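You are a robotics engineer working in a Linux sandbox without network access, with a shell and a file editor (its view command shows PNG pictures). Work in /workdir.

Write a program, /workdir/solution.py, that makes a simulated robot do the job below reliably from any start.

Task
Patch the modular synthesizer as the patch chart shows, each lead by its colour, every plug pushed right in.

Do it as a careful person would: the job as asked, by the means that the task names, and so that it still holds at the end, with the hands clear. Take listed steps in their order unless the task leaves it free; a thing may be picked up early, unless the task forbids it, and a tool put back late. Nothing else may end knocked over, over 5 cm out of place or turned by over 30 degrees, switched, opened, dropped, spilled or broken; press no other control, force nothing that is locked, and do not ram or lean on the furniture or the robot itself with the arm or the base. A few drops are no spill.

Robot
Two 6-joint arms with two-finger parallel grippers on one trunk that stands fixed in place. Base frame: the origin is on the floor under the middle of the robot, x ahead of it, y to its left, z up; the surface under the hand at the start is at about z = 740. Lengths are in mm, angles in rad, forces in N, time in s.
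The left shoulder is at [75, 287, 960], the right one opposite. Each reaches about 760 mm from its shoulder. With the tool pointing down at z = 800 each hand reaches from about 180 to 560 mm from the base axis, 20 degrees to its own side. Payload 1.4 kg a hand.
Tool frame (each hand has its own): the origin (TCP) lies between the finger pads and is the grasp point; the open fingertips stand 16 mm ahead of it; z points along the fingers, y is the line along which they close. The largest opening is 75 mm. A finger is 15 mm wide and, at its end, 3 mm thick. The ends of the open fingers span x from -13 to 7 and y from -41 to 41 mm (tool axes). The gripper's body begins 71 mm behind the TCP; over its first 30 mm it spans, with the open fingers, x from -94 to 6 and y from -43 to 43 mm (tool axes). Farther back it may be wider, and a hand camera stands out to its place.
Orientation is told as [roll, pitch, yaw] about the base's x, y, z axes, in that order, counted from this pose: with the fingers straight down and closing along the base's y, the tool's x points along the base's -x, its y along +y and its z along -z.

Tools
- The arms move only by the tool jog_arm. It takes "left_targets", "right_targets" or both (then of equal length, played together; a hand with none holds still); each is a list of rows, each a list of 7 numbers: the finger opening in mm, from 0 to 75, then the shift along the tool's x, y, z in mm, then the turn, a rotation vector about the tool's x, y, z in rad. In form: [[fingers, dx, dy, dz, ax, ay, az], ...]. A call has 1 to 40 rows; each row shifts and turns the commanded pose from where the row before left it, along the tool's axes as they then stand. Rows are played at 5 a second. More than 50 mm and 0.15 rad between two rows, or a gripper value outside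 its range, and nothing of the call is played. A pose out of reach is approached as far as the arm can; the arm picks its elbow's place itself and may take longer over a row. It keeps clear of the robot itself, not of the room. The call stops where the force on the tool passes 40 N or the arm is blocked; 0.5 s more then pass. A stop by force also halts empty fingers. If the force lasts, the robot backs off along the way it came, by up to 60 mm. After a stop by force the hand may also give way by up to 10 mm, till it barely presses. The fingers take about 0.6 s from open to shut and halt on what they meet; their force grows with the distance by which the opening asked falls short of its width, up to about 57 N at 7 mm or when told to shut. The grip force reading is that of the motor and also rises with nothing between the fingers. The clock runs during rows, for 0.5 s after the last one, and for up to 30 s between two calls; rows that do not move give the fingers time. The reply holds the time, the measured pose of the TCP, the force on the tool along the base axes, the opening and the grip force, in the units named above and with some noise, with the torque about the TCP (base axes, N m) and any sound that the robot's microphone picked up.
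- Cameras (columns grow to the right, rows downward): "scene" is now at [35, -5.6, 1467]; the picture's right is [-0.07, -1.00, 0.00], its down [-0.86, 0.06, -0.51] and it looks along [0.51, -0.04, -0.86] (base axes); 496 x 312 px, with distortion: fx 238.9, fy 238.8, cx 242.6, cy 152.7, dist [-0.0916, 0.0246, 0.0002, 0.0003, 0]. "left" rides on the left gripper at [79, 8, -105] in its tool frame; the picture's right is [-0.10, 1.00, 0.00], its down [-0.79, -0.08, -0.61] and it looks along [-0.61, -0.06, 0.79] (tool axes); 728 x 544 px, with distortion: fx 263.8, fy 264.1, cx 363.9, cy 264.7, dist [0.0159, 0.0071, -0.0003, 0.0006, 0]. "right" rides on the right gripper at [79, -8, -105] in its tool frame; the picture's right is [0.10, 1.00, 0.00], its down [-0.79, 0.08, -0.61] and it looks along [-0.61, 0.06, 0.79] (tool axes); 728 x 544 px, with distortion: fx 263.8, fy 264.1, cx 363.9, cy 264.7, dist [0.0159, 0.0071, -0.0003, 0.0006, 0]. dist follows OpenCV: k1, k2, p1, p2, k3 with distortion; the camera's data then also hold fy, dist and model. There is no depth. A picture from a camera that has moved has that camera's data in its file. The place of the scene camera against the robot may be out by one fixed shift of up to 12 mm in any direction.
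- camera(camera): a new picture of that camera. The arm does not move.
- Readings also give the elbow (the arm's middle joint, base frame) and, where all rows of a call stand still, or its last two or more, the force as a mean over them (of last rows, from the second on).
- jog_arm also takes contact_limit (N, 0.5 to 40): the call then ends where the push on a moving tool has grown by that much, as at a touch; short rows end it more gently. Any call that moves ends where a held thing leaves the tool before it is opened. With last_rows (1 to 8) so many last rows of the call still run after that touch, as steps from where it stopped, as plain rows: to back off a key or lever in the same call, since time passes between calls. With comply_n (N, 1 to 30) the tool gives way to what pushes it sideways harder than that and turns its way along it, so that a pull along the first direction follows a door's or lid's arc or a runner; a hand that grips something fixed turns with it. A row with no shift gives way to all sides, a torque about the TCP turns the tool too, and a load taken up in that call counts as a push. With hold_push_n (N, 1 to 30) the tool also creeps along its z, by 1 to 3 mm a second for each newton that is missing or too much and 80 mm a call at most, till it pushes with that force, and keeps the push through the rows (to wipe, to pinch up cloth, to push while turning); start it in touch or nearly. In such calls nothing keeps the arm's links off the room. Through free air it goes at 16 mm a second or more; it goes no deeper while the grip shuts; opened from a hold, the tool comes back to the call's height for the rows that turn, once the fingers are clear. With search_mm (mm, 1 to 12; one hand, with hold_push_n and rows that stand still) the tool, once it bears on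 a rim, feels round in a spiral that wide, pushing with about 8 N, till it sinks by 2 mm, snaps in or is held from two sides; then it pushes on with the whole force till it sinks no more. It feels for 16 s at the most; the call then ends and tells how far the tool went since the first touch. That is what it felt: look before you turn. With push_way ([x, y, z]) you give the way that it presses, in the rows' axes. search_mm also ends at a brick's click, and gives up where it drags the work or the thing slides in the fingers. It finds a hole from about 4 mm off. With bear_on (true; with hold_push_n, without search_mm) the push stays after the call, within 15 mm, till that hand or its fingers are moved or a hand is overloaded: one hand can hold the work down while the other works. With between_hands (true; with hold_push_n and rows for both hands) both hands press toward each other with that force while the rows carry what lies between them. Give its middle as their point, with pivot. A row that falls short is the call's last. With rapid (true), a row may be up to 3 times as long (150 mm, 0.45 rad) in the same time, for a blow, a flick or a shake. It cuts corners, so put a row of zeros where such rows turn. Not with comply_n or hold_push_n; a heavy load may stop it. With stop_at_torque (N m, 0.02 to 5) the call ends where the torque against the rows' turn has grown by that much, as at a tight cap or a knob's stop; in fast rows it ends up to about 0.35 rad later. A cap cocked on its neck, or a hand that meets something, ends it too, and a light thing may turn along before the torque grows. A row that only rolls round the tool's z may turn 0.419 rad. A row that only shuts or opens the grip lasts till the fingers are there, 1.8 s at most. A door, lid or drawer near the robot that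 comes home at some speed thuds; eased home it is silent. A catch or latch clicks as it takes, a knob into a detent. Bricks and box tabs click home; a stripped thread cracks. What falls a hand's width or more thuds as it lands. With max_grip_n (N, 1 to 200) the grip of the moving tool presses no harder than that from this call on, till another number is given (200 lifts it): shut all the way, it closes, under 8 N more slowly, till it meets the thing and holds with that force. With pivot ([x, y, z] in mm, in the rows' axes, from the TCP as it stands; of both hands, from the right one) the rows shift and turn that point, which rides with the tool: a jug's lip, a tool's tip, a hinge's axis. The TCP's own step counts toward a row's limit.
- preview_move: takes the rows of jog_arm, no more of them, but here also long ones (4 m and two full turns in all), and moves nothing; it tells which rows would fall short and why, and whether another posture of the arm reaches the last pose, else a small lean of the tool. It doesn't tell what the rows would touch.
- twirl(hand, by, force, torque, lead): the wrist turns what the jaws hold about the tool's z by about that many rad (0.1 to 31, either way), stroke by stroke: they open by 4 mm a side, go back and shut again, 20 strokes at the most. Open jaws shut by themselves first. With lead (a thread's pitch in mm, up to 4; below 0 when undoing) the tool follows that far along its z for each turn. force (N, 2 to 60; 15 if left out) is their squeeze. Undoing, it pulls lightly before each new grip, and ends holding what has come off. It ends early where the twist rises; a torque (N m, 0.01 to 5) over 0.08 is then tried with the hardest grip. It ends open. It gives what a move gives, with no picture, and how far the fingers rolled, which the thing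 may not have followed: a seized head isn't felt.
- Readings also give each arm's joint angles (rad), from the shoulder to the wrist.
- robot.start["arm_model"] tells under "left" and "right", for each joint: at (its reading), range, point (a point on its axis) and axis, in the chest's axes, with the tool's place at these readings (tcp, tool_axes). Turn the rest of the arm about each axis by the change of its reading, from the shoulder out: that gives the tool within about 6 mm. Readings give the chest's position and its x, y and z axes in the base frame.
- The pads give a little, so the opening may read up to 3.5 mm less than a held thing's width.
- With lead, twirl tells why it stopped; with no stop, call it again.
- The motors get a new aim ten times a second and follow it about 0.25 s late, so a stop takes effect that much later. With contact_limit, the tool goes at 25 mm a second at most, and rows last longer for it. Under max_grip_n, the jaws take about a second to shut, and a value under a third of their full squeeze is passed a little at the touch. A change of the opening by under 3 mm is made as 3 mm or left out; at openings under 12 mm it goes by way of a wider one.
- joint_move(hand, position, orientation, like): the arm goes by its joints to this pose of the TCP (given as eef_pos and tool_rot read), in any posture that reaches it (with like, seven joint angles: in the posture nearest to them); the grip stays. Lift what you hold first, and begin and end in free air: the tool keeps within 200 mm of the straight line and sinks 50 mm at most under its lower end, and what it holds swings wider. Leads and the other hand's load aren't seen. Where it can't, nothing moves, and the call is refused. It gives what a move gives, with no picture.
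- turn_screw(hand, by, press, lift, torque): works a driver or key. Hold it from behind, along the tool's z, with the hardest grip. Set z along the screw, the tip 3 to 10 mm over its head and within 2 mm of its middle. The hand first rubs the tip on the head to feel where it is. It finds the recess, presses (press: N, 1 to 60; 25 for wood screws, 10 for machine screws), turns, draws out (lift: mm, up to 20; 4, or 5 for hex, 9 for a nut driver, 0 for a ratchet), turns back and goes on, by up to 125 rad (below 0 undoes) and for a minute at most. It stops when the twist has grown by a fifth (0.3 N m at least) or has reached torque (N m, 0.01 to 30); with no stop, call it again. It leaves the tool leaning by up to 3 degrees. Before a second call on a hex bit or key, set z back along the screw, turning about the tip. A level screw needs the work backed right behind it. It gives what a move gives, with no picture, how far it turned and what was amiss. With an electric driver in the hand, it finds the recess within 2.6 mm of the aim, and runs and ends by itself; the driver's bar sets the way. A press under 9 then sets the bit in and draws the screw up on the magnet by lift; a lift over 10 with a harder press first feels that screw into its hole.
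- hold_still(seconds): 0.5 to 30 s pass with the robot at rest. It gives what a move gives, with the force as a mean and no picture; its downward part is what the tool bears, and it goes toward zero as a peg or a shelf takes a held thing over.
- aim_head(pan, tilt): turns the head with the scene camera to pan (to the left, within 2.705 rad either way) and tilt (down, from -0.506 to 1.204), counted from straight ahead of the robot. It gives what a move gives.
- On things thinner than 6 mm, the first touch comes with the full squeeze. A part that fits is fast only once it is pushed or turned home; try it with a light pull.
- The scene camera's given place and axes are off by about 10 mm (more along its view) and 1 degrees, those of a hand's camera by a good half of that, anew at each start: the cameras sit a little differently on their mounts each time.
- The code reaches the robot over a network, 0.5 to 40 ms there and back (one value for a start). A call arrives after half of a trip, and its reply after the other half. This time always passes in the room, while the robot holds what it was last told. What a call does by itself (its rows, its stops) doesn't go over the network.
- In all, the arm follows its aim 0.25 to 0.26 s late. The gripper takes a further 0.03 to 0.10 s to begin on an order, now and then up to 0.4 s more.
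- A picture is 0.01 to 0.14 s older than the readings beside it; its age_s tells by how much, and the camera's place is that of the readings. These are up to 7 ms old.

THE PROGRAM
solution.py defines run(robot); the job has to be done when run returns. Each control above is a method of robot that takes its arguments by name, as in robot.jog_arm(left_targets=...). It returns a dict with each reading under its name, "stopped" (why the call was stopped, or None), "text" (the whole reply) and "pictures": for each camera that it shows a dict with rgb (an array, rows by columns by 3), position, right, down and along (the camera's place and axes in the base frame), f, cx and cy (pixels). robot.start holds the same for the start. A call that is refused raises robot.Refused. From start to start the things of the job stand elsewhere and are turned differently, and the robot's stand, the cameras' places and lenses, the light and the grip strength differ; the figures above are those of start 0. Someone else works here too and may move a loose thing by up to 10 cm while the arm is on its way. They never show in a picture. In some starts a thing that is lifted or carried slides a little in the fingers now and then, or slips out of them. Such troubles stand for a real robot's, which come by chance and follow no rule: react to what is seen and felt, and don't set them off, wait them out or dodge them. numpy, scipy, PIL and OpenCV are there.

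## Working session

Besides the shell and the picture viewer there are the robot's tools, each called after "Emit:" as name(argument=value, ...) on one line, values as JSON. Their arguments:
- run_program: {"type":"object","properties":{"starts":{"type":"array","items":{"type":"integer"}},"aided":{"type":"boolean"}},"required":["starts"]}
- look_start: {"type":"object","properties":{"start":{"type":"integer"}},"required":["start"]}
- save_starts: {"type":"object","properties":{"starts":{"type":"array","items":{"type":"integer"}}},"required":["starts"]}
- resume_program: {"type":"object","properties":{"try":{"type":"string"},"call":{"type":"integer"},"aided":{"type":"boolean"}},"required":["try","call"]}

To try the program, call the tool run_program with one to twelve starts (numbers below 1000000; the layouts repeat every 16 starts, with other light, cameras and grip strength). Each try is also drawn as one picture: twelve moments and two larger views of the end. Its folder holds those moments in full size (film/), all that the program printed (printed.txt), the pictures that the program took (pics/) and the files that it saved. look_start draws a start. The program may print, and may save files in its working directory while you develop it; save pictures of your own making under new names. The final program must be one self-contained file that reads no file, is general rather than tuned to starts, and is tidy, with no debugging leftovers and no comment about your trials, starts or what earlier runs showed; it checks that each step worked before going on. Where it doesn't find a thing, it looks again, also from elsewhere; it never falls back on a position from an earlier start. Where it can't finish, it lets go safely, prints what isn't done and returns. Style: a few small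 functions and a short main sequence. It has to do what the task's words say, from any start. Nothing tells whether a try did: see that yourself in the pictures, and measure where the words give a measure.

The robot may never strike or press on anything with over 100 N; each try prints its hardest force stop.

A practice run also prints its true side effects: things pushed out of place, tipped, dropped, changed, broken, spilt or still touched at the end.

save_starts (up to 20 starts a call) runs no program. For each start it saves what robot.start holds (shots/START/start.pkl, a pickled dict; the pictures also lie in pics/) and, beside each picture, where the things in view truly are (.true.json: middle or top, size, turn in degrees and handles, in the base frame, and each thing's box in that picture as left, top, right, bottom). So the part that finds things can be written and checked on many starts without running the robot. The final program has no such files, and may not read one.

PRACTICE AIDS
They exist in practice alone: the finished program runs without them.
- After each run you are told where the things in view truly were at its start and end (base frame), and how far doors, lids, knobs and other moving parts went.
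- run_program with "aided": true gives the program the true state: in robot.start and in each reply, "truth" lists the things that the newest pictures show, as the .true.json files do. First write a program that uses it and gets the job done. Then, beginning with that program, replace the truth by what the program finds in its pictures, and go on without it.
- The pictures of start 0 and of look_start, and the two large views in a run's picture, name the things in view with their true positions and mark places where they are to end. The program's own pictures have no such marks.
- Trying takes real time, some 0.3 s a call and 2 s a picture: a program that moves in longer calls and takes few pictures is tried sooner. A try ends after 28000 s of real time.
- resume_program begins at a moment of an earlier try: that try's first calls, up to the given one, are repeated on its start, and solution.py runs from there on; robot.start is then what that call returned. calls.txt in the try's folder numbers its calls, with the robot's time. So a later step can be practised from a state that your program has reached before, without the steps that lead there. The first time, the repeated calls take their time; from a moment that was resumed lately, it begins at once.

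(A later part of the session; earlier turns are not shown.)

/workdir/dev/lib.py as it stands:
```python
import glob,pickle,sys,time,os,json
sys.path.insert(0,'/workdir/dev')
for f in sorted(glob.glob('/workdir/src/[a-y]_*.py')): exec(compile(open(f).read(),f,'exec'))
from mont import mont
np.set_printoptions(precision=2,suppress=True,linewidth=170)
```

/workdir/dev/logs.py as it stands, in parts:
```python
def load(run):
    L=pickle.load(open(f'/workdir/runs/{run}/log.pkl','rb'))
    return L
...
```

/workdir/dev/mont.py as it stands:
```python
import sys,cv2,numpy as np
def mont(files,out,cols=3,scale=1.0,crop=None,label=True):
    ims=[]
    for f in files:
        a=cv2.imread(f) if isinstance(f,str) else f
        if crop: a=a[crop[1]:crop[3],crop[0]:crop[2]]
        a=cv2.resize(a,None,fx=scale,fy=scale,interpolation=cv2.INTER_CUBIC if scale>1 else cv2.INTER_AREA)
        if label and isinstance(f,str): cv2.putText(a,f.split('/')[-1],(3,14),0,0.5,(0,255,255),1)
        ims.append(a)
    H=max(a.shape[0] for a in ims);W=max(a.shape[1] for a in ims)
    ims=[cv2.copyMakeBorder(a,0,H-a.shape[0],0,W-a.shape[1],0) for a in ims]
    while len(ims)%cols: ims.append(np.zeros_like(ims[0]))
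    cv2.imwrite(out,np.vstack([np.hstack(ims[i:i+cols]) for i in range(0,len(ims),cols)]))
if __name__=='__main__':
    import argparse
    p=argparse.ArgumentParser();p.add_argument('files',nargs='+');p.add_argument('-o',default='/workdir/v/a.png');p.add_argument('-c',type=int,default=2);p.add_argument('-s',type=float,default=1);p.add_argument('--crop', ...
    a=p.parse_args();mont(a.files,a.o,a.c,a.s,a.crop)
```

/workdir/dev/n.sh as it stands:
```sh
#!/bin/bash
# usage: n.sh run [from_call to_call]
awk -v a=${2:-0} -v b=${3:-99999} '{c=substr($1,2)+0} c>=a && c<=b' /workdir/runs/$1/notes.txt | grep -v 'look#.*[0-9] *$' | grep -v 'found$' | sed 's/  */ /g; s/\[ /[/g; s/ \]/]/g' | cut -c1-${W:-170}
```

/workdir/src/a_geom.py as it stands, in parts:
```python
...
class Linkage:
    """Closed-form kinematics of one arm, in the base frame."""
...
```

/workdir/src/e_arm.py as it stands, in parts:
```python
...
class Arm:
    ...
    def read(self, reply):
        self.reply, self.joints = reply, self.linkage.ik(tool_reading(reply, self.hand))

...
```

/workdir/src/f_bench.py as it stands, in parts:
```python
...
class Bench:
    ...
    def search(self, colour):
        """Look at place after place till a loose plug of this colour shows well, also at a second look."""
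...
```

```bash
cd /workdir && cp solution.py dev/sol_039.py; python3 dev/s.py 039
```

```text
039_start10 
 0 red: R(90,0,0) c20 
 37 red: f- R(90,0,0) c73 g <56H> SLID h87/76 o2 L c90 g <70I> sw h60/53 h40/77 o8 R+ c73 g <94I> t3 ! p14 st <111II> t3 ! p14 st g p0 st 
 142 yellow: f- L c90 g <164H> h56/45 h46/63 o22>17 h- h51/71 o5 R c72 g <192I> t3 ! p15 st8:0.6/0.5 <209II> t4 ! p14 st 
 226 blue: R(125,18,-12) c58 g <245H> h67/81 o4 L c86 g <260I> sw h63/58 h56/87 o7 R c80 g <283I> t5 ! p14 st <302II> t4 ! p15 st 
 320 pink: f- R c74 g <340H> h87/78 o2 L c81 g <355I> t2 ! p14 st <370II> t4 STOP:force@387 ! p14 st 
 391 green: L c93 g <409H> h48/58 h- h- h51/64 o7 R c72 g <439I> t5 ! p14 st <458II> SLID t4 ! p14 st 
 475 inspect st st st st st8:1.7/0.7 st st st st st st10:-1.7/0.4 
 491 end 1505s 10
039_start11 
 0 red: a- a- R(75,0,-12) c81 g <56H> h84/70 o3 L c90 g <72I> sw h- h- h- h26/85 o11 R+ c81 g <103I> t5 ! p14 st <122II> t5 p5 p5 t5 t5 t4 p6 p5 t5 t5 
 194 red: g !pop pull <212H> h- h88/49 h- h25/88 o10 R c86 g <239I> t3 ! p14 st <254II> t4 ! p13 st 
 272 yellow: L c90 g <291H> h74/84 o37>9 h67/85 o6 R+ refused:joint_move it found no way there; nothing moved STOP:arm@309 STOP:arm@315 h82/54 h52/67 o5 R+ c73 g <327I> STOP:arm@332 STOP:arm@337 STOP:arm@342 STOP:arm@347 <347I> STOP:arm@352 STOP:arm@357 STOP:arm@362 STOP:arm@367 <367I> STOP:arm@372 STOP:arm@377 STOP:arm@382 STOP:arm@387 <387I> STOP:arm@392 STOP:arm@397 STOP:arm@402 STOP:arm@407 <407I> STOP:arm@412 STOP:arm@417 STOP:arm@422 STOP:arm@427 
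 435 yellow: a- a- L c78 G0.0 
 459 yellow: L c87 g <476H> h79/49 h46/81 o6 R c79 g <492I> t5 t5 p8 p11 st8:4.8/0.8 <523II> t5 p8 ! p14 st g ! p5 st 
 558 blue: R(105,12,-12) c62 g <576H> h60/65 h58/86 o5 L c75 g <591I> sw h78/71 o5 R c79 g <613I> t5 t5 t4 ! p14 st <650II> t5 t5 t5 t5 ! p16 st 
 699 pink: f- R(90,0,0) c78 g <720H> h- h- h- h- STOP:arm@748 h- h- h- h- h- h- h- h- h- h- h- h- h- h- h- h- 
 829 pink: R(90,0,0) c53 G0.0 
 845 pink: R(90,0,0) c67 g <863H> h84/70 o3 L c84 g <878I> sw h87/79 o3 R c91 g <899I> t3 ! p14 st <915II> t4 ! p15 st 
 933 green: L c93 g <951H> h79/89 o1 R c82 g <968I> sw h82/52 h57/80 o3 L c89 g <992I> t3 ! p13 st <1007II> t4 ! p15 st 
 1025 inspect st st st st4:1.3/0.7 st8:1.5/0.7 st st st st st st 
 1041 end 3048s 10
039_start12 
 0 red: R c91 g <45H> h77/83 o3 L+ c92 g <60I> t4 ! p13 st <76II> t4 ! p15 st 
 93 yellow: L c90 g <111H> h81/80 o1 R c77 g <129I> sw h82/52 h48/81 o2 L c84 g <151I> t5 t5 t5 t4 ! p16 st <201II> t5 p9 ! p14 st 
 219 blue: s20 SLID slid[-30.,-16.7,-3.5] R(130,12,-36) c64 g <261H> h76/76 o2 L c85 g <277I> sw h- h60/49 o6 R c88 g <302I> t5 ! p14 st <321II> t2 ! p15 st 
 337 pink: R(90,0,0) c64 g <355H> h54/82 h80/71 o4 L+ c85 g <370I> sw h82/91 o2 R c89 g <390I> t3 ! p15 st <407II> t3 ! p14 st 
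 421 green: L c92 g <438H> h83/80 o1 R c81 g <453I> t4 ! p15 st <471II> SLID t4 ! p16 st 
 489 inspect st st st st st st st st st st st10:0.5/0.5 
 505 end 1477s 10
039_start14 
 0 red: a- L(100,6,-12) c61 
 40 red: L(110,12,180) c76 g <56H> h82/75 o2 R c81 g <69I> sw STOP:arm@85 h78/82 o3 L refused:joint_move it found no way there; nothing moved STOP:arm@90 STOP:arm@96 STOP:arm@102 h90/90 o1 L STOP:arm@108 STOP:arm@119 h- STOP:arm@125 h- h64/88 o6 L STOP:arm@139 h- h84/63 o5 L c88 g <157I> SLID t5 t5 t5 t5 t5 t5 sw SLID h51/84 h80/73 o3 R c88 g <248I> t4 ! p14 st <266II> t3 ! p14 st 
 282 red: g !pop pull hs5 t4 p2 hs5 t5 hs5 t5 hs5 t5 hs5 t5 hs5 t5 refused:joint_move it found no way there; nothing moved STOP:body@365 
 366 yellow: L c86 g <384H> h74/83 o2 R c69 g <400I> sw STOP:arm@416 h- h23/61 o14>11 h73/78 o3 L c85 g <436I> t3 ! p15 st <452II> t2 ! p13 st 
 467 yellow: g pull pull !pop pull t5 ! p15 st 
 498 blue: L(70,0,-12) c82 g <516H> h74/67 o4 R c77 g <533I> sw h79/68 o10 L c74 g <555I> t3 ! p14 st <572II> t4 ! p14 st 
 589 blue: g pull !pop pull hs18 t3 ! p13 st 
 623 pink: a- f- R(95,6,0) c68 g <650H> h- h- h89/87 o3 L c61 g <676I> sw h87/87 o3 R+ c84 g <697I> t4 ! p15 st <715II> t3 STOP:blocked@731 ! p12 
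 735 pink: g pull !pop pull t4 ! p14 st 
 766 green: f- f- L(100,0,0) c71 g !thud <786H> SLID h- h- h- h- h75/80 o3 R c89 g <819I> sw refused:joint_move it found no way there; nothing moved STOP:arm@833 h71/75 o7 L c84 g <847I> t3 ! p14 st <863II> t4 ! p14 st 
 880 inspect SLID st5:-1.6/0.4 st st st st st st st st12:1.6/0.8 st 
 894 red: g pull pull !pop pull !pop !pop <915H> h60/79 h78/65 o4 R c85 G8.3 h56/76 h75/87 o2 R c84 g <948I> STOP:arm@956 sw STOP:arm@971 h61/72 h33/77 h59/88 h88/15 o102>19 h- h- refused:joint_move it found no way there; nothing moved STOP:arm@1004 h48/87 h84/63 o276>22d7 STOP:arm@1018 h59/79 STOP:arm@1024 h79/79 o467>195d-23 h57/55 STOP:arm@1038 h55/0 o691>71d-6 h- h- refused:joint_move it found no way there; nothing moved refused:joint_move it found no way there; nothing moved STOP:arm@1057 h- refused:joint_move it found no way there; nothing moved STOP:arm@1062 h- h55/52 refused:joint_move it found no way there; nothing moved STOP:arm@1076 h52/0 o911>44d4 STOP:arm@1088 h57/81 STOP:arm@1094 h81/81 o5 L+ c59 STOP:force@1105 
 1107 red: 
 1122 red: 
 1137 inspect 
 1152 red: 
 1167 red: 
 1182 red: 
 1197 inspect 
 1212 red: 
 1227 red: 
 1242 red: 
 1257 inspect 
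 1272 end 3673s 8
039_start15 
 0 red: a- R(100,0,0) c66 g <51H> h88/71 o3 L c87 g <65I> sw h- h27/85 o5 R c82 g <90I> t5 ! p14 st <108II> t2 ! p15 st g p1 st 
 138 yellow: a- L c90 g <162H> h74/69 o14>12 h78/88 o3 R+ c81 g <184I> t4 ! p14 st <201II> t3 ! p14 st 
 217 blue: R(130,12,-24) c62 g <235H> h69/72 o3 L c86 g <251I> sw h82/87 o1 R c86 g <273I> t4 STOP:force@290 ! p15 st <294II> t5 ! p14 st 
 312 pink: R c78 g <331H> h83/81 o2 L+ c88 g <345I> t4 ! p15 st <363II> t4 ! p13 st 
 380 green: L(90,0,0) c81 g <397H> h77/82 o2 R c82 g <411I> sw h- h43/87 o2 L c88 g <436I> t4 ! p16 st <453II> t4 ! p14 
 471 inspect st st st st st8:1.3/0.6 st st st11:0.1/0.5 st st st 
 487 end 1454s 10
039_start2 
 0 red: a- R(90,0,180) c83 g <52H> h74/58 h56/92 o3 L c87 g <67I> sw h65/78 o14>11 h- h69/80 o7 R+ c84 g <95I> t3 ! p14 st <112II> t4 ! p14 st 
 130 yellow: L c90 g <150H> h73/46 h- h66/53 h44/68 o5 R c85 G31.4 h73/49 h38/67 o4 R c67 g <192I> t5 ! p15 st <211II> t5 t3 ! p15 st 
 237 blue: R(135,6,0) c48 g <254H> h61/73 h73/89 o3 L c74 g <270I> sw h47/84 h82/77 o4 R c77 g <294I> t4 ! p14 st <312II> t5 ! p15 st 
 331 pink: R c74 g <349H> h85/70 o3 L c85 g <364I> t3 ! p15 st <380II> t5 ! p15 st 
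 398 green: f- L c89 g <421H> h56/83 h81/83 o1 R c69 g <439I> t4 ! p14 st <456II> t3 ! p15 st 
 473 inspect st st st1:1.4/0.7 st st8:1.6/0.7 st st st st st st 
 489 end 1493s 10
039_start5 
 0 red: a- a- R(105,0,-12) c65 g <57H> h75/83 o2 L c87 g <72I> sw h84/89 o4 R+ c83 g <93I> t3 ! p14 st <109II> t4 ! p14 st g p1 st 
 142 yellow: f- L c91 g <163H> h81/85 o1 R c87 g <178I> t5 ! p16 st <195II> t2 ! p13 st 
 210 blue: R(130,12,-24) c60 g <229H> h- h72/85 o3 L c79 g <248I> sw h85/79 o2 R c90 g <269I> t4 ! p15 st <285II> t4 ! p13 st 
 303 pink: R c70 g <321H> h76/77 o3 L+ c72 g <337I> t4 ! p16 st <355II> t4 ! p13 st 
 371 green: L(90,0,0) c79 g <389H> h87/84 o1 R c89 g <403I> sw h82/54 h46/77 o2 L c89 g <428I> t5 t5 p3 t5 t5 ! p16 st <479II> t3 ! p14 st 
 496 inspect st st st st st8:1.2/0.8 st st st11:-1.4/0.5 st st st 
 512 end 1521s 10
039_start9 
 0 red: a- R c91 g <52H> h57/84 h68/78 o3 L+ c90 g <69I> t4 p6 ! p13 st <87II> t3 ! p14 st 
 103 yellow: L c90 g <121H> h- h35/73 o6 R+ c80 g <137I> t5 ! p13 st <155II> t3 ! p14 st 
 170 blue: s82 SLID slid[-29.5,-16.7,-3.9] s49 slid[-28.6,-14.3,-0.,] s41 slid[-28.6,-14.3,-0.,] s38 slid[-28.6,-14.3,-0.,] s37 slid[-28.6,-14.3,-0.,] s41 slid[-28.6,-14.3,-0.,] 
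 282 blue: SLID R(135,6,-12) c55 g <302H> h69/81 o4 L c85 g <315I> sw h- h86/49 o10 R c87 g <338I> t5 t4 ! p15 st <367II> t4 ! p14 st SLID slid[-75.2,-40.1,-4.9] STOP:force@409 SLID slid[-49.5,-26.4,-3.2] 
 421 pink: f- R c83 g <440H> h86/78 o2 L c82 g <456I> t3 ! p14 st <473II> t5 t5 t5 t3 ! p15 st 
 519 green: L c95 g <538H> h77/51 h49/80 o2 R c73 g <556I> t3 ! p14 st10:0.2/0.5 <573II> t5 ! p14 st 
 592 inspect st st st st st st st st st st10:-1.5/0.3 st 
 609 end 1797s 10
```

View /workdir/runs/039_start14/film.png

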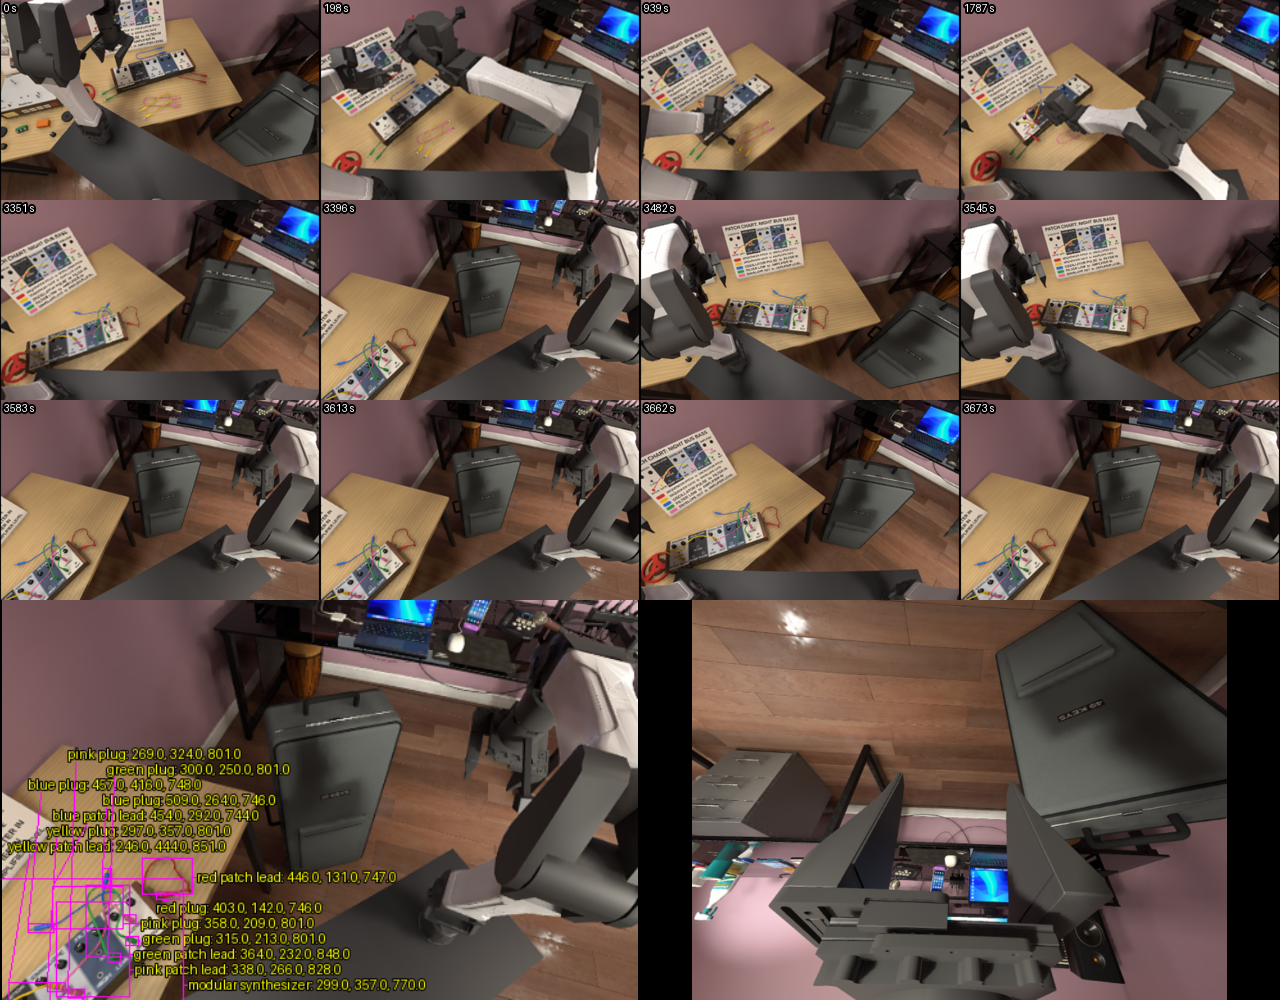

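```bash
cd /workdir && W=230 dev/n.sh 039_start11 290 350; echo; W=200 dev/n.sh 039_start9 170 290 | grep -v shoved | head -50; grep 'look#' runs/039_start9/notes.txt | awk '{c=substr($1,2)+0} c>=170 && c<=290' | sed 's/  */ /g' | head -40
```

```text
[291 880s] ===== held yellow
[298 910s] look#55 r (1, 1, 0) UNPLACED
[298 910s] hanging P([-101.7 27.8 146.3] [0 -18 -98] [74 84])
[298 910s] offers [37.4 51.9 13.7 137.3 9. 53. 5436.5 4568.] 15.5
[305 945s] look#57 r (0, 0, 0) UNPLACED
[305 945s] hanging P([-112.6 36.2 152.3] [0 26 -97] [67 85])
[305 945s] offers [5.5 10.6 4981. 13.8 6303.3 16. 7765.5 11.5] 15.9
[305 945s] grasp right P([-112.6 36.2 152.3] [0 26 -97] [67 85]) [66. -108. 0.]
[307 952s] NOTE refused:joint_move it found no way there; nothing moved
[309 954s] STOP ['r'] ['right hand out of reach, approached as far as the arm can: row 21 (row 21: the arm would meet the other arm; short by 16.0 mm and '] [86 -23 238 -13 179 30]
[315 967s] STOP ['r'] ['right hand out of reach, approached as far as the arm can: row 2 (row 2: the arm would meet the other arm; short by 6.0 mm and 0.0'] [86 -23 238 -12 179 30]
[318 973s] hanging P([-114.1 33.5 153.8] [-9 7 -99] [82 54])
[320 976s] look#60 r (0, 0, 0) UNPLACED
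[320 976s] hanging P([-114.6 33.1 153.6] [-4 9 -100] [70 52 67])
[320 976s] offers [4.6 9.6 4943.1 9.6 6212.7 10.8 7644.5 14.3] 23.9
[320 976s] grasp right P([-114.6 33.1 153.6] [-4 9 -100] [70 52 67]) [66. -102. 0.]
[322 983s] close P([-114.4 33.4 153.7] [-3 9 -100] [21 15 20 73])
[322 983s] true [-0. -1.6 0.8] tilt 6 est 6
[327 999s] down P([2.1 -0.5 7.8] [91 0 41] [21 15 20 73]) gap 9.6
[327 999s] ===== plug_in yellow
[332 1004s] STOP ['r'] ['right hand out of reach, approached as far as the arm can: row 6 (row 6: the arm would meet the other arm; short by 5.0 mm and 0.0'] [69 -6 232 -25 156 11]
[337 1009s] STOP ['r'] ['right hand out of reach, approached as far as the arm can: row 2 (row 2: the arm would meet the other arm; short by 4.0 mm and 0.0'] [69 -6 232 -22 155 10]
[342 1014s] STOP ['r'] ['right hand out of reach, approached as far as the arm can: row 2 (row 2: the arm would meet the other arm; short by 3.0 mm and 0.0'] [69 -6 231 -18 154 9]
[347 1018s] STOP ['r'] ['right hand out of reach, approached as far as the arm can: row 2 (row 2: the arm would meet the other arm; short by 4.0 mm and 0.0'] [69 -6 230 -15 153 8]
[347 1018s] ===== plug_in yellow

[170 505s] ===== patch blue
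[175 521s] found P([139. -60.6 -44.5] [-22 -98 0] [89])
[177 525s] again P([137.6 -60.7 -43.2] [-22 -97 0] [88 83]) P([98.2 -48. -44.5] [-22 -98 0] [8 85])
[177 525s] strain 81.8
[197 582s] look#40 r (157, 159, 7) [-0.1 -0.1 4.3 29.2 -11.1 -0.5] 3 SLID
[197 582s] slid [-29.5 -16.7 -3.9]
[199 584s] found P([117.7 -39.9 -44.5] [-12 -99 0] [90]) P([158.8 -47.2 -44.5] [-13 -99 0] [88])
[202 596s] again P([115.8 -41.2 -42.8] [-14 -99 0] [89 84])
[202 596s] strain 48.7
[222 661s] look#43 r (17, 165, 1) UNPLACED
[222 661s] slid [-28.6 -14.3 -0.]
[224 663s] look#44 r (15, 166, 0) UNPLACED
[224 663s] found P([116.8 -42. -44.5] [-14 -99 0] [88]) P([157.8 -49.3 -44.5] [-14 -99 0] [86])
[227 674s] look#45 l (9, 144, 1) UNPLACED
[227 674s] again P([116.7 -42.4 -44.1] [-14 -99 0] [87 65]) P([158.3 -49.2 -44.1] [-14 -99 0] [84 80])
[227 674s] strain 41.1
[237 707s] look#46 r (14, 163, 0) UNPLACED
[237 707s] slid [-28.6 -14.3 -0.]
[239 709s] look#47 r (15, 165, 0) UNPLACED
[239 709s] found P([116.7 -41.7 -44.5] [-13 -99 0] [89]) P([158. -49. -44.5] [-13 -99 0] [88])
[242 720s] look#48 l (14, 144, 1) UNPLACED
[242 720s] again P([116.2 -42.4 -43.3] [-15 -99 0] [86 64]) P([157.9 -49.8 -43.7] [-14 -99 0] [84 81])
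[242 720s] strain 38.2
[252 754s] look#49 r (15, 165, 0) UNPLACED
[252 754s] slid [-28.6 -14.3 -0.]
[254 756s] look#50 r (12, 165, 0) UNPLACED
[254 756s] found P([117. -41.7 -44.5] [-13 -99 0] [90]) P([158.1 -49.5 -44.5] [-13 -99 0] [87])
[257 767s] look#51 l (13, 145, 1) UNPLACED
[257 767s] again P([116.4 -42.5 -43.3] [-15 -99 1] [87 62]) P([158.1 -49.8 -43.4] [-14 -99 0] [83 80])
[257 767s] strain 37.1
[267 800s] look#52 r (15, 163, 0) UNPLACED
[267 800s] slid [-28.6 -14.3 -0.]
[269 802s] look#53 r (14, 165, 0) UNPLACED
[269 802s] found P([116.8 -42.2 -44.5] [-12 -99 0] [89]) P([157.8 -49.5 -44.5] [-13 -99 0] [88])
[272 813s] look#54 l (9, 143, 1) UNPLACED
[272 813s] again P([116.5 -42.7 -43.8] [-14 -99 0] [87 65]) P([158.3 -49.7 -44.2] [-14 -99 0] [85 80])
[272 813s] strain 40.6
[282 846s] look#55 r (17, 164, 0) UNPLACED
[282 846s] slid [-28.6 -14.3 -0.]
[282 846s] ===== patch blue
[284 849s] look#56 r (168, 172, 6) [-0.1 -0.1 10.7 63.2 -30.1 -0.7] 18 SLID
[286 851s] found P([158.4 -12.5 -44.5] [5 -100 0] [88]) P([200.4 -11.5 -44.5] [7 -100 -1] [87])
[289 862s] again P([157.7 -13.4 -43.1] [3 -100 0] [86 64]) P([199.6 -12.5 -43.] [4 -100 0] [85 84])
[289 862s] strain 0.0
[289 862s] grasp right P([157.7 -13.4 -43.1] [3 -100 0] [86 64]) [135. 6. -12.]
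[172 510s] look#37 l (180, 184, 9) [ 0.3 -0.2 0.4 -0.9 0. -0.9] 4 
[175 521s] look#38 r (159, 166, 6) [ 0.2 -0.1 -0.3 -1.3 0.4 0.5] 3 
[177 525s] look#39 r (151, 162, 4) [ 0. 0. -0.1 -1.5 3.1 0.8] 9 
[197 582s] look#40 r (157, 159, 7) [ -0.1 -0.1 4.3 29.2 -11.1 -0.5] 3 SLID
[199 584s] look#41 r (159, 167, 6) [-0. -0.1 0.5 -1.1 1.7 -0.1] 4 
[202 596s] look#42 l (132, 142, 6) [ 0.1 0.3 0.6 -3.8 0.7 1.5] 4 
[222 661s] look#43 r (17, 165, 1) UNPLACED
[224 663s] look#44 r (15, 166, 0) UNPLACED
[227 674s] look#45 l (9, 144, 1) UNPLACED
[237 707s] look#46 r (14, 163, 0) UNPLACED
[239 709s] look#47 r (15, 165, 0) UNPLACED
[242 720s] look#48 l (14, 144, 1) UNPLACED
[252 754s] look#49 r (15, 165, 0) UNPLACED
[254 756s] look#50 r (12, 165, 0) UNPLACED
[257 767s] look#51 l (13, 145, 1) UNPLACED
[267 800s] look#52 r (15, 163, 0) UNPLACED
[269 802s] look#53 r (14, 165, 0) UNPLACED
[272 813s] look#54 l (9, 143, 1) UNPLACED
[282 846s] look#55 r (17, 164, 0) UNPLACED
[284 849s] look#56 r (168, 172, 6) [ -0.1 -0.1 10.7 63.2 -30.1 -0.7] 18 SLID
[286 851s] look#57 r (149, 153, 6) [ 0.1 0.1 0.3 -1.1 1.4 -0. ] 3 
[289 862s] look#58 l (106, 120, 7) [ 0.1 0.2 0.3 -2.5 -1.7 1.6] 3 
```

```bash
cd /workdir && W=100 dev/n.sh 039_start9 177 240 | grep shoved | awk '{printf "%s | ", $0} END {print ""}' | sed 's/shoved//g'; echo;  W=140 dev/n.sh 039_start9 380 425 | sed 's/shoved//g'; echo; W=100 dev/n.sh 039_start12 219 250 | grep shoved | awk '{printf "%s | ", $0} END {print ""}' | sed 's/shoved//g'; cat dev/v.py dev/hm.py dev/w.py | head -70
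```

```text
[180 534s]  4 [-5.9 -0.4 -2.1] | [181 537s]  4 [-7.8 0.8 0.5] | [182 540s]  6 [-9. 0.2 3.2] | [183 542s]  8 [-10.4 0.4 4.7] | [184 545s]  10 [-10.8 0.2 4.4] | [185 547s]  12 [-12.5 -1.5 5.9] | [186 550s]  14 [-15.4 -0.5 6.5] | [187 553s]  16 [-19.3 -1.4 8.2] | [188 556s]  16 [-23.5 -2. 9.4] | [189 559s]  16 [-26.1 -2. 9.2] | [190 562s]  18 [-30.5 -1.8 8.9] | [191 566s]  18 [-34.6 -2. 9.7] | [192 569s]  18 [-38.6 -1.1 11.4] | [193 572s]  18 [-41.4 -1.2 9.4] | [194 576s]  20 [-45.3 -2.1 9.7] | [206 616s]  4 [-9.1 -1.7 -7.1] | [207 618s]  4 [-10.7 -2.3 -2.7] | [208 621s]  6 [-11.2 -1.8 -2.] | [209 623s]  8 [-12.4 -2.4 -0.5] | [210 626s]  10 [-13.2 -2.5 -0.] | [211 628s]  12 [-14.6 -2.4 0.2] | [212 631s]  14 [-19.7 -3.6 2.5] | [213 634s]  14 [-22.8 -2.7 4.8] | [214 637s]  14 [-24.9 -1. 6.3] | [215 640s]  16 [-26.3 -1.2 7.4] | [216 643s]  18 [-29. -1.2 7.4] | [217 647s]  20 [-35.5 -1.4 8.1] | [218 651s]  20 [-38.1 0.8 10.7] | [219 655s]  22 [-46.7 4. 5.8] | [231 695s]  4 [-12.4 1. -8.7] | [232 698s]  4 [-26.2 -0.4 -10.3] | [233 700s]  4 [-39.6 -1.5 -11.3] | [234 703s]  4 [-53.9 -2.3 -11.1] | 

[380 1150s] trail [-6.9 -0.1 -0.9] [-2.7 -1.6 -0.6] [0.5 2.2 -1.] [1.1 0.2 -1.9]
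[381 1156s] ['heard: snap']
[381 1156s] push [-0.3 1.5 -13.8] [0. -0.1 0.5]
[384 1163s] standing? 11 [-0. -0. 0.4] [0.8]
[388 1177s]  4 [14.8 5.8 8.4]
[389 1180s]  4 [22.9 2.1 3.9]
[390 1182s]  4 [23.4 0.1 -2.2]
[391 1185s]  6 [23.6 0.1 -2.7]
[392 1187s]  8 [23.5 0.2 -2.9]
[393 1190s]  10 [23.4 0.2 -3.2]
[394 1192s]  12 [23.7 0.6 -3.1]
[395 1195s]  14 [27.3 0.6 -0.8]
[396 1198s]  14 [32.7 0.6 1.4]
[397 1200s]  14 [37.7 0.1 0.1]
[398 1203s]  14 [42.1 -2.7 -1.1]
[401 1212s] look#72 r (173, 176, 6) [-0. -0.2 -3.1 -21. 7.9 0.] 2 SLID
[401 1212s] slid [-75.2 -40.1 -4.9]
[404 1227s]  4 [13.8 3.1 4.9]
[409 1231s] STOP ['r'] ['stopped in row 3 (right hand): the force on the tool passed its limit at 40 N (the readings are from after the stop
[409 1231s]  4 [19.2 2.4 4.4]
[410 1234s]  4 [21. 0. 0.4]
[411 1236s]  6 [21. -0.2 -0.5]
[412 1239s]  8 [21.1 0.2 -0.6]
[413 1242s]  10 [21.1 0.1 -1.1]
[414 1244s]  12 [21.1 0.4 -1.]
[415 1247s]  14 [23.8 -0.3 0.8]
[416 1249s]  16 [31. 0.5 4.6]
[417 1252s]  16 [39.2 -0.3 5.4]
[418 1254s]  16 [46.1 -0.4 4.3]
[421 1264s] look#73 r (174, 177, 6) [-0.1 -0.1 -4.1 -26. 9.1 -0.1] 3 SLID
[421 1264s] slid [-49.5 -26.4 -3.2]
[421 1264s] ===== patch pink

[229 632s]  4 [-2.6 -0.6 -1.2] | [230 634s]  6 [-3.1 -0.8 0.5] | [231 637s]  8 [-5.5 -1. 2.8] | [232 639s]  10 [-7.5 -1.2 5.3] | [233 642s]  12 [-9. -1.4 5.3] | [234 645s]  14 [-11.9 -2. 6.1] | [235 648s]  16 [-13.7 -3. 7.8] | [236 651s]  18 [-17.6 -2.5 8.7] | [237 654s]  18 [-19.3 -2.4 7.8] | [238 658s]  20 [-23.4 -2.5 7.5] | [239 662s]  20 [-27.9 -2.5 8.2] | [240 666s]  20 [-31.9 -2.9 7.6] | [241 670s]  20 [-37.9 -3.4 7.2] | [242 674s]  20 [-42.5 -2.9 6.4] | 
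# usage: v.py run x y z size k idx...
exec(open('/workdir/dev/lib.py').read()); exec(open('/workdir/dev/logs.py').read())
a=sys.argv; L=load(a[1]); c=[float(x) for x in a[2:5]]; size,k=int(a[5]),int(a[6])
ims=[]
for i in a[7:]:
    im=closeup(L[int(i)],c,[],size,k,1.2)[::-1,::-1].copy(); cv2.putText(im,i,(4,16),0,0.6,(255,255,0),2); ims.append(im)
sheet('a.png',ims,min(len(ims),1500//(size*k)))
# usage: hm.py run:call ...  last view before a 'hanging' note at this call, with true plugs marked
exec(open('/workdir/dev/lib.py').read()); exec(open('/workdir/dev/logs.py').read())
import re
ims=[]
for arg in sys.argv[1:]:
    run,call=arg.split(':'); L=load(run)
    for l in open(f'/workdir/runs/{run}/notes.txt'):
        if int(l[1:].split()[0])>int(call): break
        if '===== patch' in l: colour=l.split()[-1]
    for e in [e for e in L if e['call']<=int(call)][-3:]:
        v=view_of(e); im=cv2.convertScaleAbs(v.rgb,alpha=1.5); P=[(apply(inv(e['panel']),np.array(t['centre'],float)),t['tilt']) for t in e['truth'] if t['name']==colour+' plug']
        for p,t in P: cv2.circle(im,tuple(int(x) for x in v.project(p)),25,(255,255,0),1)
        print(arg,e['call'],e['placed'],[(p.round().tolist(),t) for p,t in P])
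        ims.append(cv2.resize(im[::-1,::-1],None,fx=.6,fy=.6,interpolation=cv2.INTER_AREA))
sheet('a.png',ims,3)
# usage: w.py run cols idx... whole pictures (upside-up as taken)
exec(open('/workdir/dev/lib.py').read()); exec(open('/workdir/dev/logs.py').read())
a=sys.argv; L=load(a[1]); ims=[]
for i in a[3:]:
    im=view_of(L[int(i)]).rgb[::-1,::-1].copy(); cv2.putText(im,i,(4,20),0,0.7,(255,255,0),2); ims.append(im)
sheet('a.png',ims,int(a[2]))
```

```bash
cd /workdir && cat dev/lib.py dev/logs.py | head -40; head -c 600 runs/039_start11/calls.txt; ls runs/039_start11 | head; ls dev | tr '\n' ' '; grep -l "meet the other" dev/*.py runs/*/printed.txt 2>/dev/null | head
```

```text
import glob,pickle,sys,time,os,json
sys.path.insert(0,'/workdir/dev')
for f in sorted(glob.glob('/workdir/src/[a-y]_*.py')): exec(compile(open(f).read(),f,'exec'))
from mont import mont
np.set_printoptions(precision=2,suppress=True,linewidth=170)
def load(run):
    L=pickle.load(open(f'/workdir/runs/{run}/log.pkl','rb'))
    return L
def view_of(e):
    p=dict(e['pic']); p['rgb']=cv2.imdecode(e['jpg'],-1)
    v=View(p,e['T']); b=e['blocks']; v.free*=cv2.erode(v.cover(b[:10]),None); v.rgb=v.image.clip(0,255).astype(np.uint8); return v
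def save(name,rgb): cv2.imwrite('/workdir/v/'+name,np.ascontiguousarray(rgb[...,::-1]))
def closeup(e,centre,plugs=(),size=120,k=4,gain=1.3):
    v=view_of(e); c=v.project(np.array(centre,float)); x0,y0=(c-size/2).round().astype(int)
    pad=cv2.copyMakeBorder(v.rgb,300,300,300,300,0); x0,y0=np.clip([x0,y0],-300,[728+300-size,544+300-size])
    im=cv2.resize(cv2.convertScaleAbs(pad[y0+300:y0+300+size,x0+300:x0+300+size],alpha=gain),None,fx=k,fy=k,interpolation=cv2.INTER_CUBIC)
    px=lambda p:((v.project(p)-[x0,y0]+0.5)*k).astype(np.int32)
    for p,col in zip(plugs,[(0,255,0),(0,255,255),(255,255,255)]*3):
        F=plug_frame(p.axis); a=np.linspace(0,6.28,20); ring=np.c_[np.cos(a),np.sin(a),0*a]@F.T
        for r,s0,s1 in((5.5,-13,13),(1.75,13,27)):
            cv2.polylines(im,[cv2.convexHull(px(np.vstack([p.along(s0)+r*ring,p.along(s1)+r*ring])))],True,col,1)
    for j in JACKS: cv2.drawMarker(im,tuple(int(x) for x in px(j)),(255,255,0),0,5)
    return im
def sheet(name,ims,cols):
    ims=list(ims)+[np.zeros_like(ims[0])]*(-len(ims)%cols)
    save(name,np.vstack([np.hstack(ims[i:i+cols]) for i in range(0,len(ims),cols)]))
def mapup(e,centre,colour,size=120,k=4):
    v=view_of(e); c=v.project(np.array(centre,float)); x0,y0=(c-size/2).round().astype(int)
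    f=v.free.copy(); v.free[:]=1; m=((colour_map(v,colour)[...,0]+1)*127).astype(np.uint8)
    im=np.dstack([m,m,np.maximum(m,((1-f)*120).astype(np.uint8))]); pad=cv2.copyMakeBorder(im,300,300,300,300,0)
    return cv2.resize(pad[y0+300:y0+300+size,x0+300:x0+300+size],None,fx=k,fy=k,interpolation=cv2.INTER_NEAREST)
1 4.4 s jog_arm
2 6.9 s jog_arm
3 8.0 s aim_head
4 8.1 s camera
5 17.2 s jog_arm
6 17.2 s camera
7 19.9 s jog_arm
8 20.0 s camera
9 23.8 s jog_arm
10 23.8 s camera
11 26.6 s jog_arm
12 26.6 s camera
13 30.6 s jog_arm
14 30.6 s camera
15 36.1 s jog_arm
16 36.1 s camera
17 41.8 s jog_arm
18 47.0 s jog_arm
19 47.1 s camera
20 49.4 s jog_arm
21 49.4 s camera
22 52.5 s jog_arm
23 52.5 s camera
24 55.6 s jog_arm
25 55.6 s camera
26 59.7 s jog_arm
27 59.8 s camera
28 65.9 s jog_arm
29 66.0 s camera
30 69.3 s jog_arm
31 69.3 s camera
32 75.8 s jog_arm
33 80.7 s jog_arm
34 80.7 s camera
35 87.8 s jog_acalls.txt
film
film.png
log.pkl
notes.txt
pics
printed.txt
solution.py
states.pkl
arm.py base.py build.sh cal1.pkl dbg.py ed.py h.py hg.py hm.py job.txt kin.py last.sh layouts.py lib.py logs.py m1.py m10.py m11.py m12.py m13.py m14.py m15.py m16.py m17.py m18.py m19.py m2.py m20.py m21.py m22.py m23.py m24.py m25.py m26.py m27.py m28.py m29.py m3.py m30.py m31.py m32.py m33.py m34.py m35.py m36.py m37.py m38.py m4.py m5.py m6.py m7.py m8.py m9.py mont.py n.sh old panel.py panels.pkl plot.py plug.py resume.txt s.py sol_036.py sol_039.py t1.py t2.py t3.py t4.py t_head.py v.py w.py x1.py x2.py x3.py x4.py zh.py runs/017_start1/printed.txt
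```

```bash
cd /workdir && cat > dev/m40.py <<'EOF'
exec(open('/workdir/dev/lib.py').read())
import re
K={'l':Linkage(1),'r':Linkage(-1)}
for run in ('039_start11','039_start14'):
    S=pickle.load(open(f'/workdir/runs/{run}/states.pkl','rb'))
    L=pickle.load(open(f'/workdir/runs/{run}/log.pkl','rb'))
    for l in open(f'/workdir/runs/{run}/notes.txt'):
        if 'STOP' in l and ('other arm' in l or 'body' in l):
            c=int(l[1:].split()[0]); h=re.search(r"STOP \[(.*?)\]",l).group(1)
            qs=[np.array(x.split(),float)/100 for x in re.findall(r'\[([-\d ]+)\]',l)]
            m=max(k for k in S if k<=c); 
            print(run[-2:],c,h,re.search(r'row \d+ \(.*?short by [\d.]+',l).group(0)[:7],*qs,'mark',m,S[m]['what'][0],*[a['joints'] for a in S[m]['arms']] if c-m<25 else '')
EOF
python3 dev/m40.py | cut -c1-210 | awk 'NR<5 || NR>22'
```

```text
11 309 'r' row 21  [ 0.86 -0.23  2.38 -0.13  1.79  0.3 ] mark 291 held [-0.33  0.34  0.92  1.19  1.6   0.02] [-0.9  -0.24  1.88  1.2   1.56 -0.  ]
11 315 'r' row 2 ( [ 0.86 -0.23  2.38 -0.12  1.79  0.3 ] mark 291 held [-0.33  0.34  0.92  1.19  1.6   0.02] [-0.9  -0.24  1.88  1.2   1.56 -0.  ]
11 332 'r' row 6 ( [ 0.69 -0.06  2.32 -0.25  1.56  0.11] mark 327 plug_in [-1.1   0.17  1.64 -0.21  0.29  1.8 ] [ 0.73  0.02  2.39 -0.51  1.65  0.21]
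11 337 'r' row 2 ( [ 0.69 -0.06  2.32 -0.22  1.55  0.1 ] mark 327 plug_in [-1.1   0.17  1.64 -0.21  0.29  1.8 ] [ 0.73  0.02  2.39 -0.51  1.65  0.21]
11 748 'l' row 23  [-0.95 -0.09  1.5   1.09  1.24 -0.38] mark 720 held
14 85 'l' row 7 ( [-0.71 -0.28  1.85  1.3   1.04 -0.51] mark 69 plug_in [-0.23 -0.28  1.89 -0.01  1.57  0.07] [0.86 0.86 1.08 0.2  1.64 0.03]
14 90 'l' row 15  [-0.9  -0.28  2.1   0.85  0.79 -0.51] mark 69 plug_in [-0.23 -0.28  1.89 -0.01  1.57  0.07] [0.86 0.86 1.08 0.2  1.64 0.03]
14 96 'l' row 2 ( [-0.9  -0.27  2.11  0.84  0.79 -0.51] mark 69 plug_in
14 102 'l' row 1 ( [-0.9  -0.27  2.11  0.85  0.79 -0.52] mark 69 plug_in
14 108 'l' row 1 ( [-0.9  -0.27  2.11  0.85  0.79 -0.52] mark 69 plug_in
14 119 'l' row 17  [-0.49 -0.25  1.81  1.07  1.38 -0.06] mark 69 plug_in
14 125 'l' row 2 ( [-0.5  -0.25  1.81  1.06  1.36 -0.07] mark 69 plug_in
14 139 'l' row 10  [-0.87 -0.23  2.01  0.81  0.74 -0.72] mark 69 plug_in
14 365 'l' row 29  [-0.01 -0.27  2.53  0.63  1.55  0.05] mark 282 patch
14 416 'l' row 7 ( [-0.73 -0.29  1.86  1.29  1.04 -0.51] mark 400 plug_in [-0.39 -0.3   2.13 -0.25  1.42  1.91] [ 0.77  0.67  1.43 -0.05  1.6   0.  ]
14 833 'l' row 22  [-0.36 -0.37  1.9   1.35  1.3  -0.2 ] mark 819 plug_in [-0.24  0.12  1.01  0.98  1.58  0.08] [0.62 1.02 0.67 0.56 1.16 0.56]
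14 956 'l', 'r' row 4 ( [-0.24 -0.03  2.12  1.11  1.14 -0.85] [0.91 0.64 1.4  0.16 1.53 0.02] mark 948 plug_in [-0.53 -0.31  2.14 -0.2   0.97  1.89] [ 0.79  0.72  1.67 -0.83  1.54  0.42]
14 971 'l' row 19  [-0.15 -0.29  1.82  1.31  1.27  0.  ] mark 948 plug_in [-0.53 -0.31  2.14 -0.2   0.97  1.89] [ 0.79  0.72  1.67 -0.83  1.54  0.42]
14 1004 'l' row 20  [-0.26 -0.35  1.84  1.36  1.37 -0.05] mark 948 plug_in
14 1018 'l' row 20  [-0.33 -0.26  1.69  1.34  1.29 -0.18] mark 948 plug_in
14 1024 'l' row 9 ( [-0.39 -0.38  1.77  1.23  1.13 -0.24] mark 948 plug_in
14 1038 'l' row 20  [-0.06 -0.3   1.9   1.34  1.54  0.19] mark 948 plug_in
14 1057 'l' row 20  [-0.49 -0.3   1.8   1.25  1.47 -0.06] mark 948 plug_in
14 1062 'l' row 1 ( [-0.49 -0.3   1.8   1.25  1.47 -0.06] mark 948 plug_in
14 1076 'l' row 3 ( [-0.16 -0.39  1.93  1.41  1.2   0.02] mark 948 plug_in
14 1088 'l' row 22  [-0.19 -0.36  1.8   1.37  1.61  0.26] mark 948 plug_in
14 1094 'l' row 1 ( [-0.2  -0.37  1.8   1.37  1.6   0.25] mark 948 plug_in
```

```bash
cd /workdir && W=200 dev/n.sh 039_start14 157 366 | grep -v 'hanging\|offers\|grasp\|close\|UNPLACED' | cut -c1-175; grep 'look#' runs/039_start14/notes.txt | awk '{c=substr($1,2)+0} (c>=157 && c<=215) || (c>=282 && c<=366)' | sed 's/  */ /g' | head -40
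```

```text
[157 426s] down P([1.6 0.3 8.6] [86 0 50] [19 18 24 88]) gap 9.8
[157 426s] ===== plug_in red
[159 437s] plan 14.0 [('left', 5), ('right', 9)]
[162 450s] look#37 l (79, 115, 0) [-0.7 0.2 -0.5 41.6 -2.5 1.6] 16 SLID
[162 450s] true [-41.9 0.7 0.6] tilt 2 est 1
[162 450s] held P([1.1 0.2 9.4] [86 -1 50] [87]) strain 3.8
[170 472s] trail [-8. 1.2 -0.7] [-4.9 2.5 -0.7] [-0.2 0.3 -0.6] [3. 1.2 -0.6] [5.8 0.8 -0.7]
[172 476s] true [-46. 0.2 -0.3] tilt 1 est 0
[172 476s] held P([1.6 1. 10.8] [87 -2 50] [84]) strain 4.0
[180 492s] trail [-11.3 -1.3 -1.] [-5.9 0.7 -0.7] [-0.2 -0.9 -0.5] [5.4 -1.7 -0.8] [9.8 -1.2 -0.8]
[182 496s] true [-47.4 -0.5 0.4] tilt 1 est 0
[182 496s] held P([1.9 0.5 10.5] [87 -1 50] [82]) strain 4.1
[191 512s] trail [-10.7 2.6 -0.9] [-4.6 3.6 -0.7] [0.6 2.6 -0.7] [4.9 2.6 -0.7] [9.5 2.5 -0.8]
[193 516s] true [-47.8 -0.6 0.3] tilt 1 est 1
[193 516s] held P([2.1 0.4 10.3] [87 -2 50] [83]) strain 4.0
[202 536s] trail [-12.7 0.2 -1.] [-5.4 1.1 -0.7] [1.2 -0. -0.6] [7.2 -0.4 -0.5] [14. -0.5 -0.5]
[204 540s] true [-44.2 0.1 0.5] tilt 1 est 1
[204 540s] held P([3.4 -0.5 8.3] [86 -2 50] [86]) strain 3.7
[212 556s] trail [-10.2 -3.2 -1.] [-4.3 -2.3 -0.7] [1.8 -3.3 -0.5] [5.9 -3. -0.8] [10.4 -3.2 -0.7]
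[214 560s] true [-47. 0.3 0.2] tilt 1 est 0
[214 560s] held P([2.5 0.2 9.9] [87 -1 50] [83]) strain 3.9
[223 578s] trail [-10.6 4.1 -1.] [-5.1 5.8 -0.7] [0.2 4.9 -0.6] [5.4 4.9 -0.6] [10.4 4.7 -0.7]
[230 614s] release 1.0
[237 641s] look#43 r (173, 185, 2) [0. -0.1 0.3 -38.3 -0.7 0.9] 7 SLID
[243 659s] true [-1.3 4.5 1.6] tilt 43 est 45
[248 674s] down P([3.1 0.3 8.4] [87 0 50] [8 4 21 88]) gap 9.8
[248 674s] ===== plug_in red
[250 688s] plan 14.6 [('left', 5), ('right', 7)]
[253 701s] true [-1. 0.3 0.1] tilt 1 est 0
[253 701s] held P([3.2 -0.6 8.9] [86 -1 51] [85]) strain 1.7
[261 716s] trail [-6.8 -1.2 -0.7] [-2. 0.2 -0.5] [1. -0.1 -0.8] [2.6 0.6 -2.5]
[262 722s] ['heard: snap']
[262 722s] push [2.4 -0.5 -13.8] [-0.3 -0.6 -0.1]
[265 730s] standing? 5 [-0. -0.2 0.5] [0.8]
[266 733s] ===== second red
[270 754s] true [-0.1 0.7 0.1] tilt 1 est 1
[270 754s] held P([2.6 -2.5 8.2] [87 0 50] [74]) strain 0.0
[277 768s] trail [-7.6 -0.3 -1.9] [-3.8 0.7 -1.5] [0.6 -0.9 -3.7]
[278 775s] ['heard: snap']
[278 775s] push [0.8 -1. -13.5] [-0.1 -0.1 -0.3]
[281 785s] standing? 7 [0.1 -0.4 0.4] [0.7]
[282 789s] ===== patch red
[295 824s] down P([1.8 -0.7 8.4] [86 0 50] []) gap 9.6
[296 827s] ['heard: pop']
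[296 827s] pull 4 [2.8 -2.1 0.5]
[299 839s] true [1.8 1.1 0.2] tilt 2 est 1
[299 839s] held P([2.3 -0.9 8.3] [86 -1 50] [84]) strain 5.1
[306 853s] trail [-7.6 -0.8 -1.] [-1.7 3.3 -0.2] [1.2 -5.2 0.8] [4.9 3.2 -0.8]
[307 858s] push [11.3 1.1 -1.5] [-0.5 -3.5 0.4]
[309 863s] true [3. 0.6 -1.] tilt 4 est 1
[309 863s] held P([1.7 0.7 7.8] [86 -1 50] [84]) strain 5.1
[316 877s] trail [-9.5 -0.9 -0.5] [-4. -0.5 -0.] [1.2 -1.8 0.3] [6. -0.6 -0.] [11.6 -2.1 0.2]
[318 881s] true [3.8 0.8 -0.3] tilt 4 est 1
[318 881s] held P([1.6 0.5 7.7] [86 -2 50] [84]) strain 5.1
[325 894s] trail [-9.9 4.5 -0.1] [-3.8 1. 0.2] [1.2 4.3 0.1] [6.5 0.8 0.4] [11.7 5.2 0.3]
[327 898s] true [3.2 1. -1.] tilt 4 est 1
[327 898s] held P([1.4 0.4 8.2] [86 -1 50] [84]) strain 5.1
[336 915s] trail [-13.5 -0.7 -0.6] [-6.2 1.4 -0.] [-0.3 -1.3 -0.] [6.8 0.2 0.1] [12.7 0.7 0.]
[338 919s] true [3.4 0.6 -0.3] tilt 5 est 1
[338 919s] held P([1.5 0.1 8.4] [86 -2 50] [83]) strain 5.1
[346 935s] trail [-10.4 -4.8 -0.5] [-2.9 -2.2 0.] [1.1 -4.6 0.1] [7. -1.6 0.1] [10.9 -7.2 0.5]
[348 939s] true [3.3 0.8 -0.4] tilt 4 est 1
[348 939s] held P([1.4 -0.1 8.8] [86 -2 50] [84]) strain 5.1
[356 955s] trail [-10.7 3.5 -0.6] [-4.4 6.4 -0.] [-0.1 3.4 -0.] [5.7 5.7 -0.1] [11.5 4.2 -0.]
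[363 986s] NOTE refused:joint_move it found no way there; nothing moved
[365 988s] STOP ['l'] ["left hand out of reach, approached as far as the arm can: row 29 (row 29: the arm would meet the robot's body; short by 3.0 mm and"] [-1 -27 253 63 155
[366 992s] ===== patch yellow
[162 450s] look#37 l (79, 115, 0) [-0.7 0.2 -0.5 41.6 -2.5 1.6] 16 SLID
[172 476s] look#38 l (83, 137, 0) [-0.5 0.4 -0.1 7.5 2.9 1.5] 29 
[182 496s] look#39 l (79, 143, 0) [-0.4 0.5 -0.3 2.9 1.8 1.1] 13 
[193 516s] look#40 l (76, 142, 0) [-0.4 0.5 -0.1 2.2 1.1 0.9] 9 
[204 540s] look#41 l (86, 151, 0) [-0.3 0. 0.4 -2.3 -1.2 -0.3] 6 
[214 560s] look#42 l (85, 147, 0) [-0.3 0.3 -0.1 1.2 0.6 0.4] 4 
[286 802s] look#51 l (172, 178, 6) [ 0.1 -0.2 0.6 -2.6 1.1 -0.3] 6 
[289 811s] look#52 l (113, 152, 0) [-0. -0.1 -0.3 -0. -0.4 -0.8] 2 
[299 839s] look#53 l (59, 81, 0) [-0.5 -0.1 -0.2 -0.9 -1.5 -0.1] 6 
[309 863s] look#54 l (54, 76, 1) [-0.1 0.1 0.1 -1.3 0.4 0.4] 1 
[318 881s] look#55 l (53, 77, 1) [-0.1 -0. 0.1 -1. 0.2 0.3] 1 
[327 898s] look#56 l (51, 75, 1) [-0.1 0. 0.1 -0.2 0.3 0.3] 0 
[338 919s] look#57 l (54, 79, 1) [-0.1 0. 0.1 -0. 0. 0.2] 0 
[348 939s] look#58 l (57, 78, 0) [-0.2 0. 0. 0.6 0.1 0.1] 0 
```

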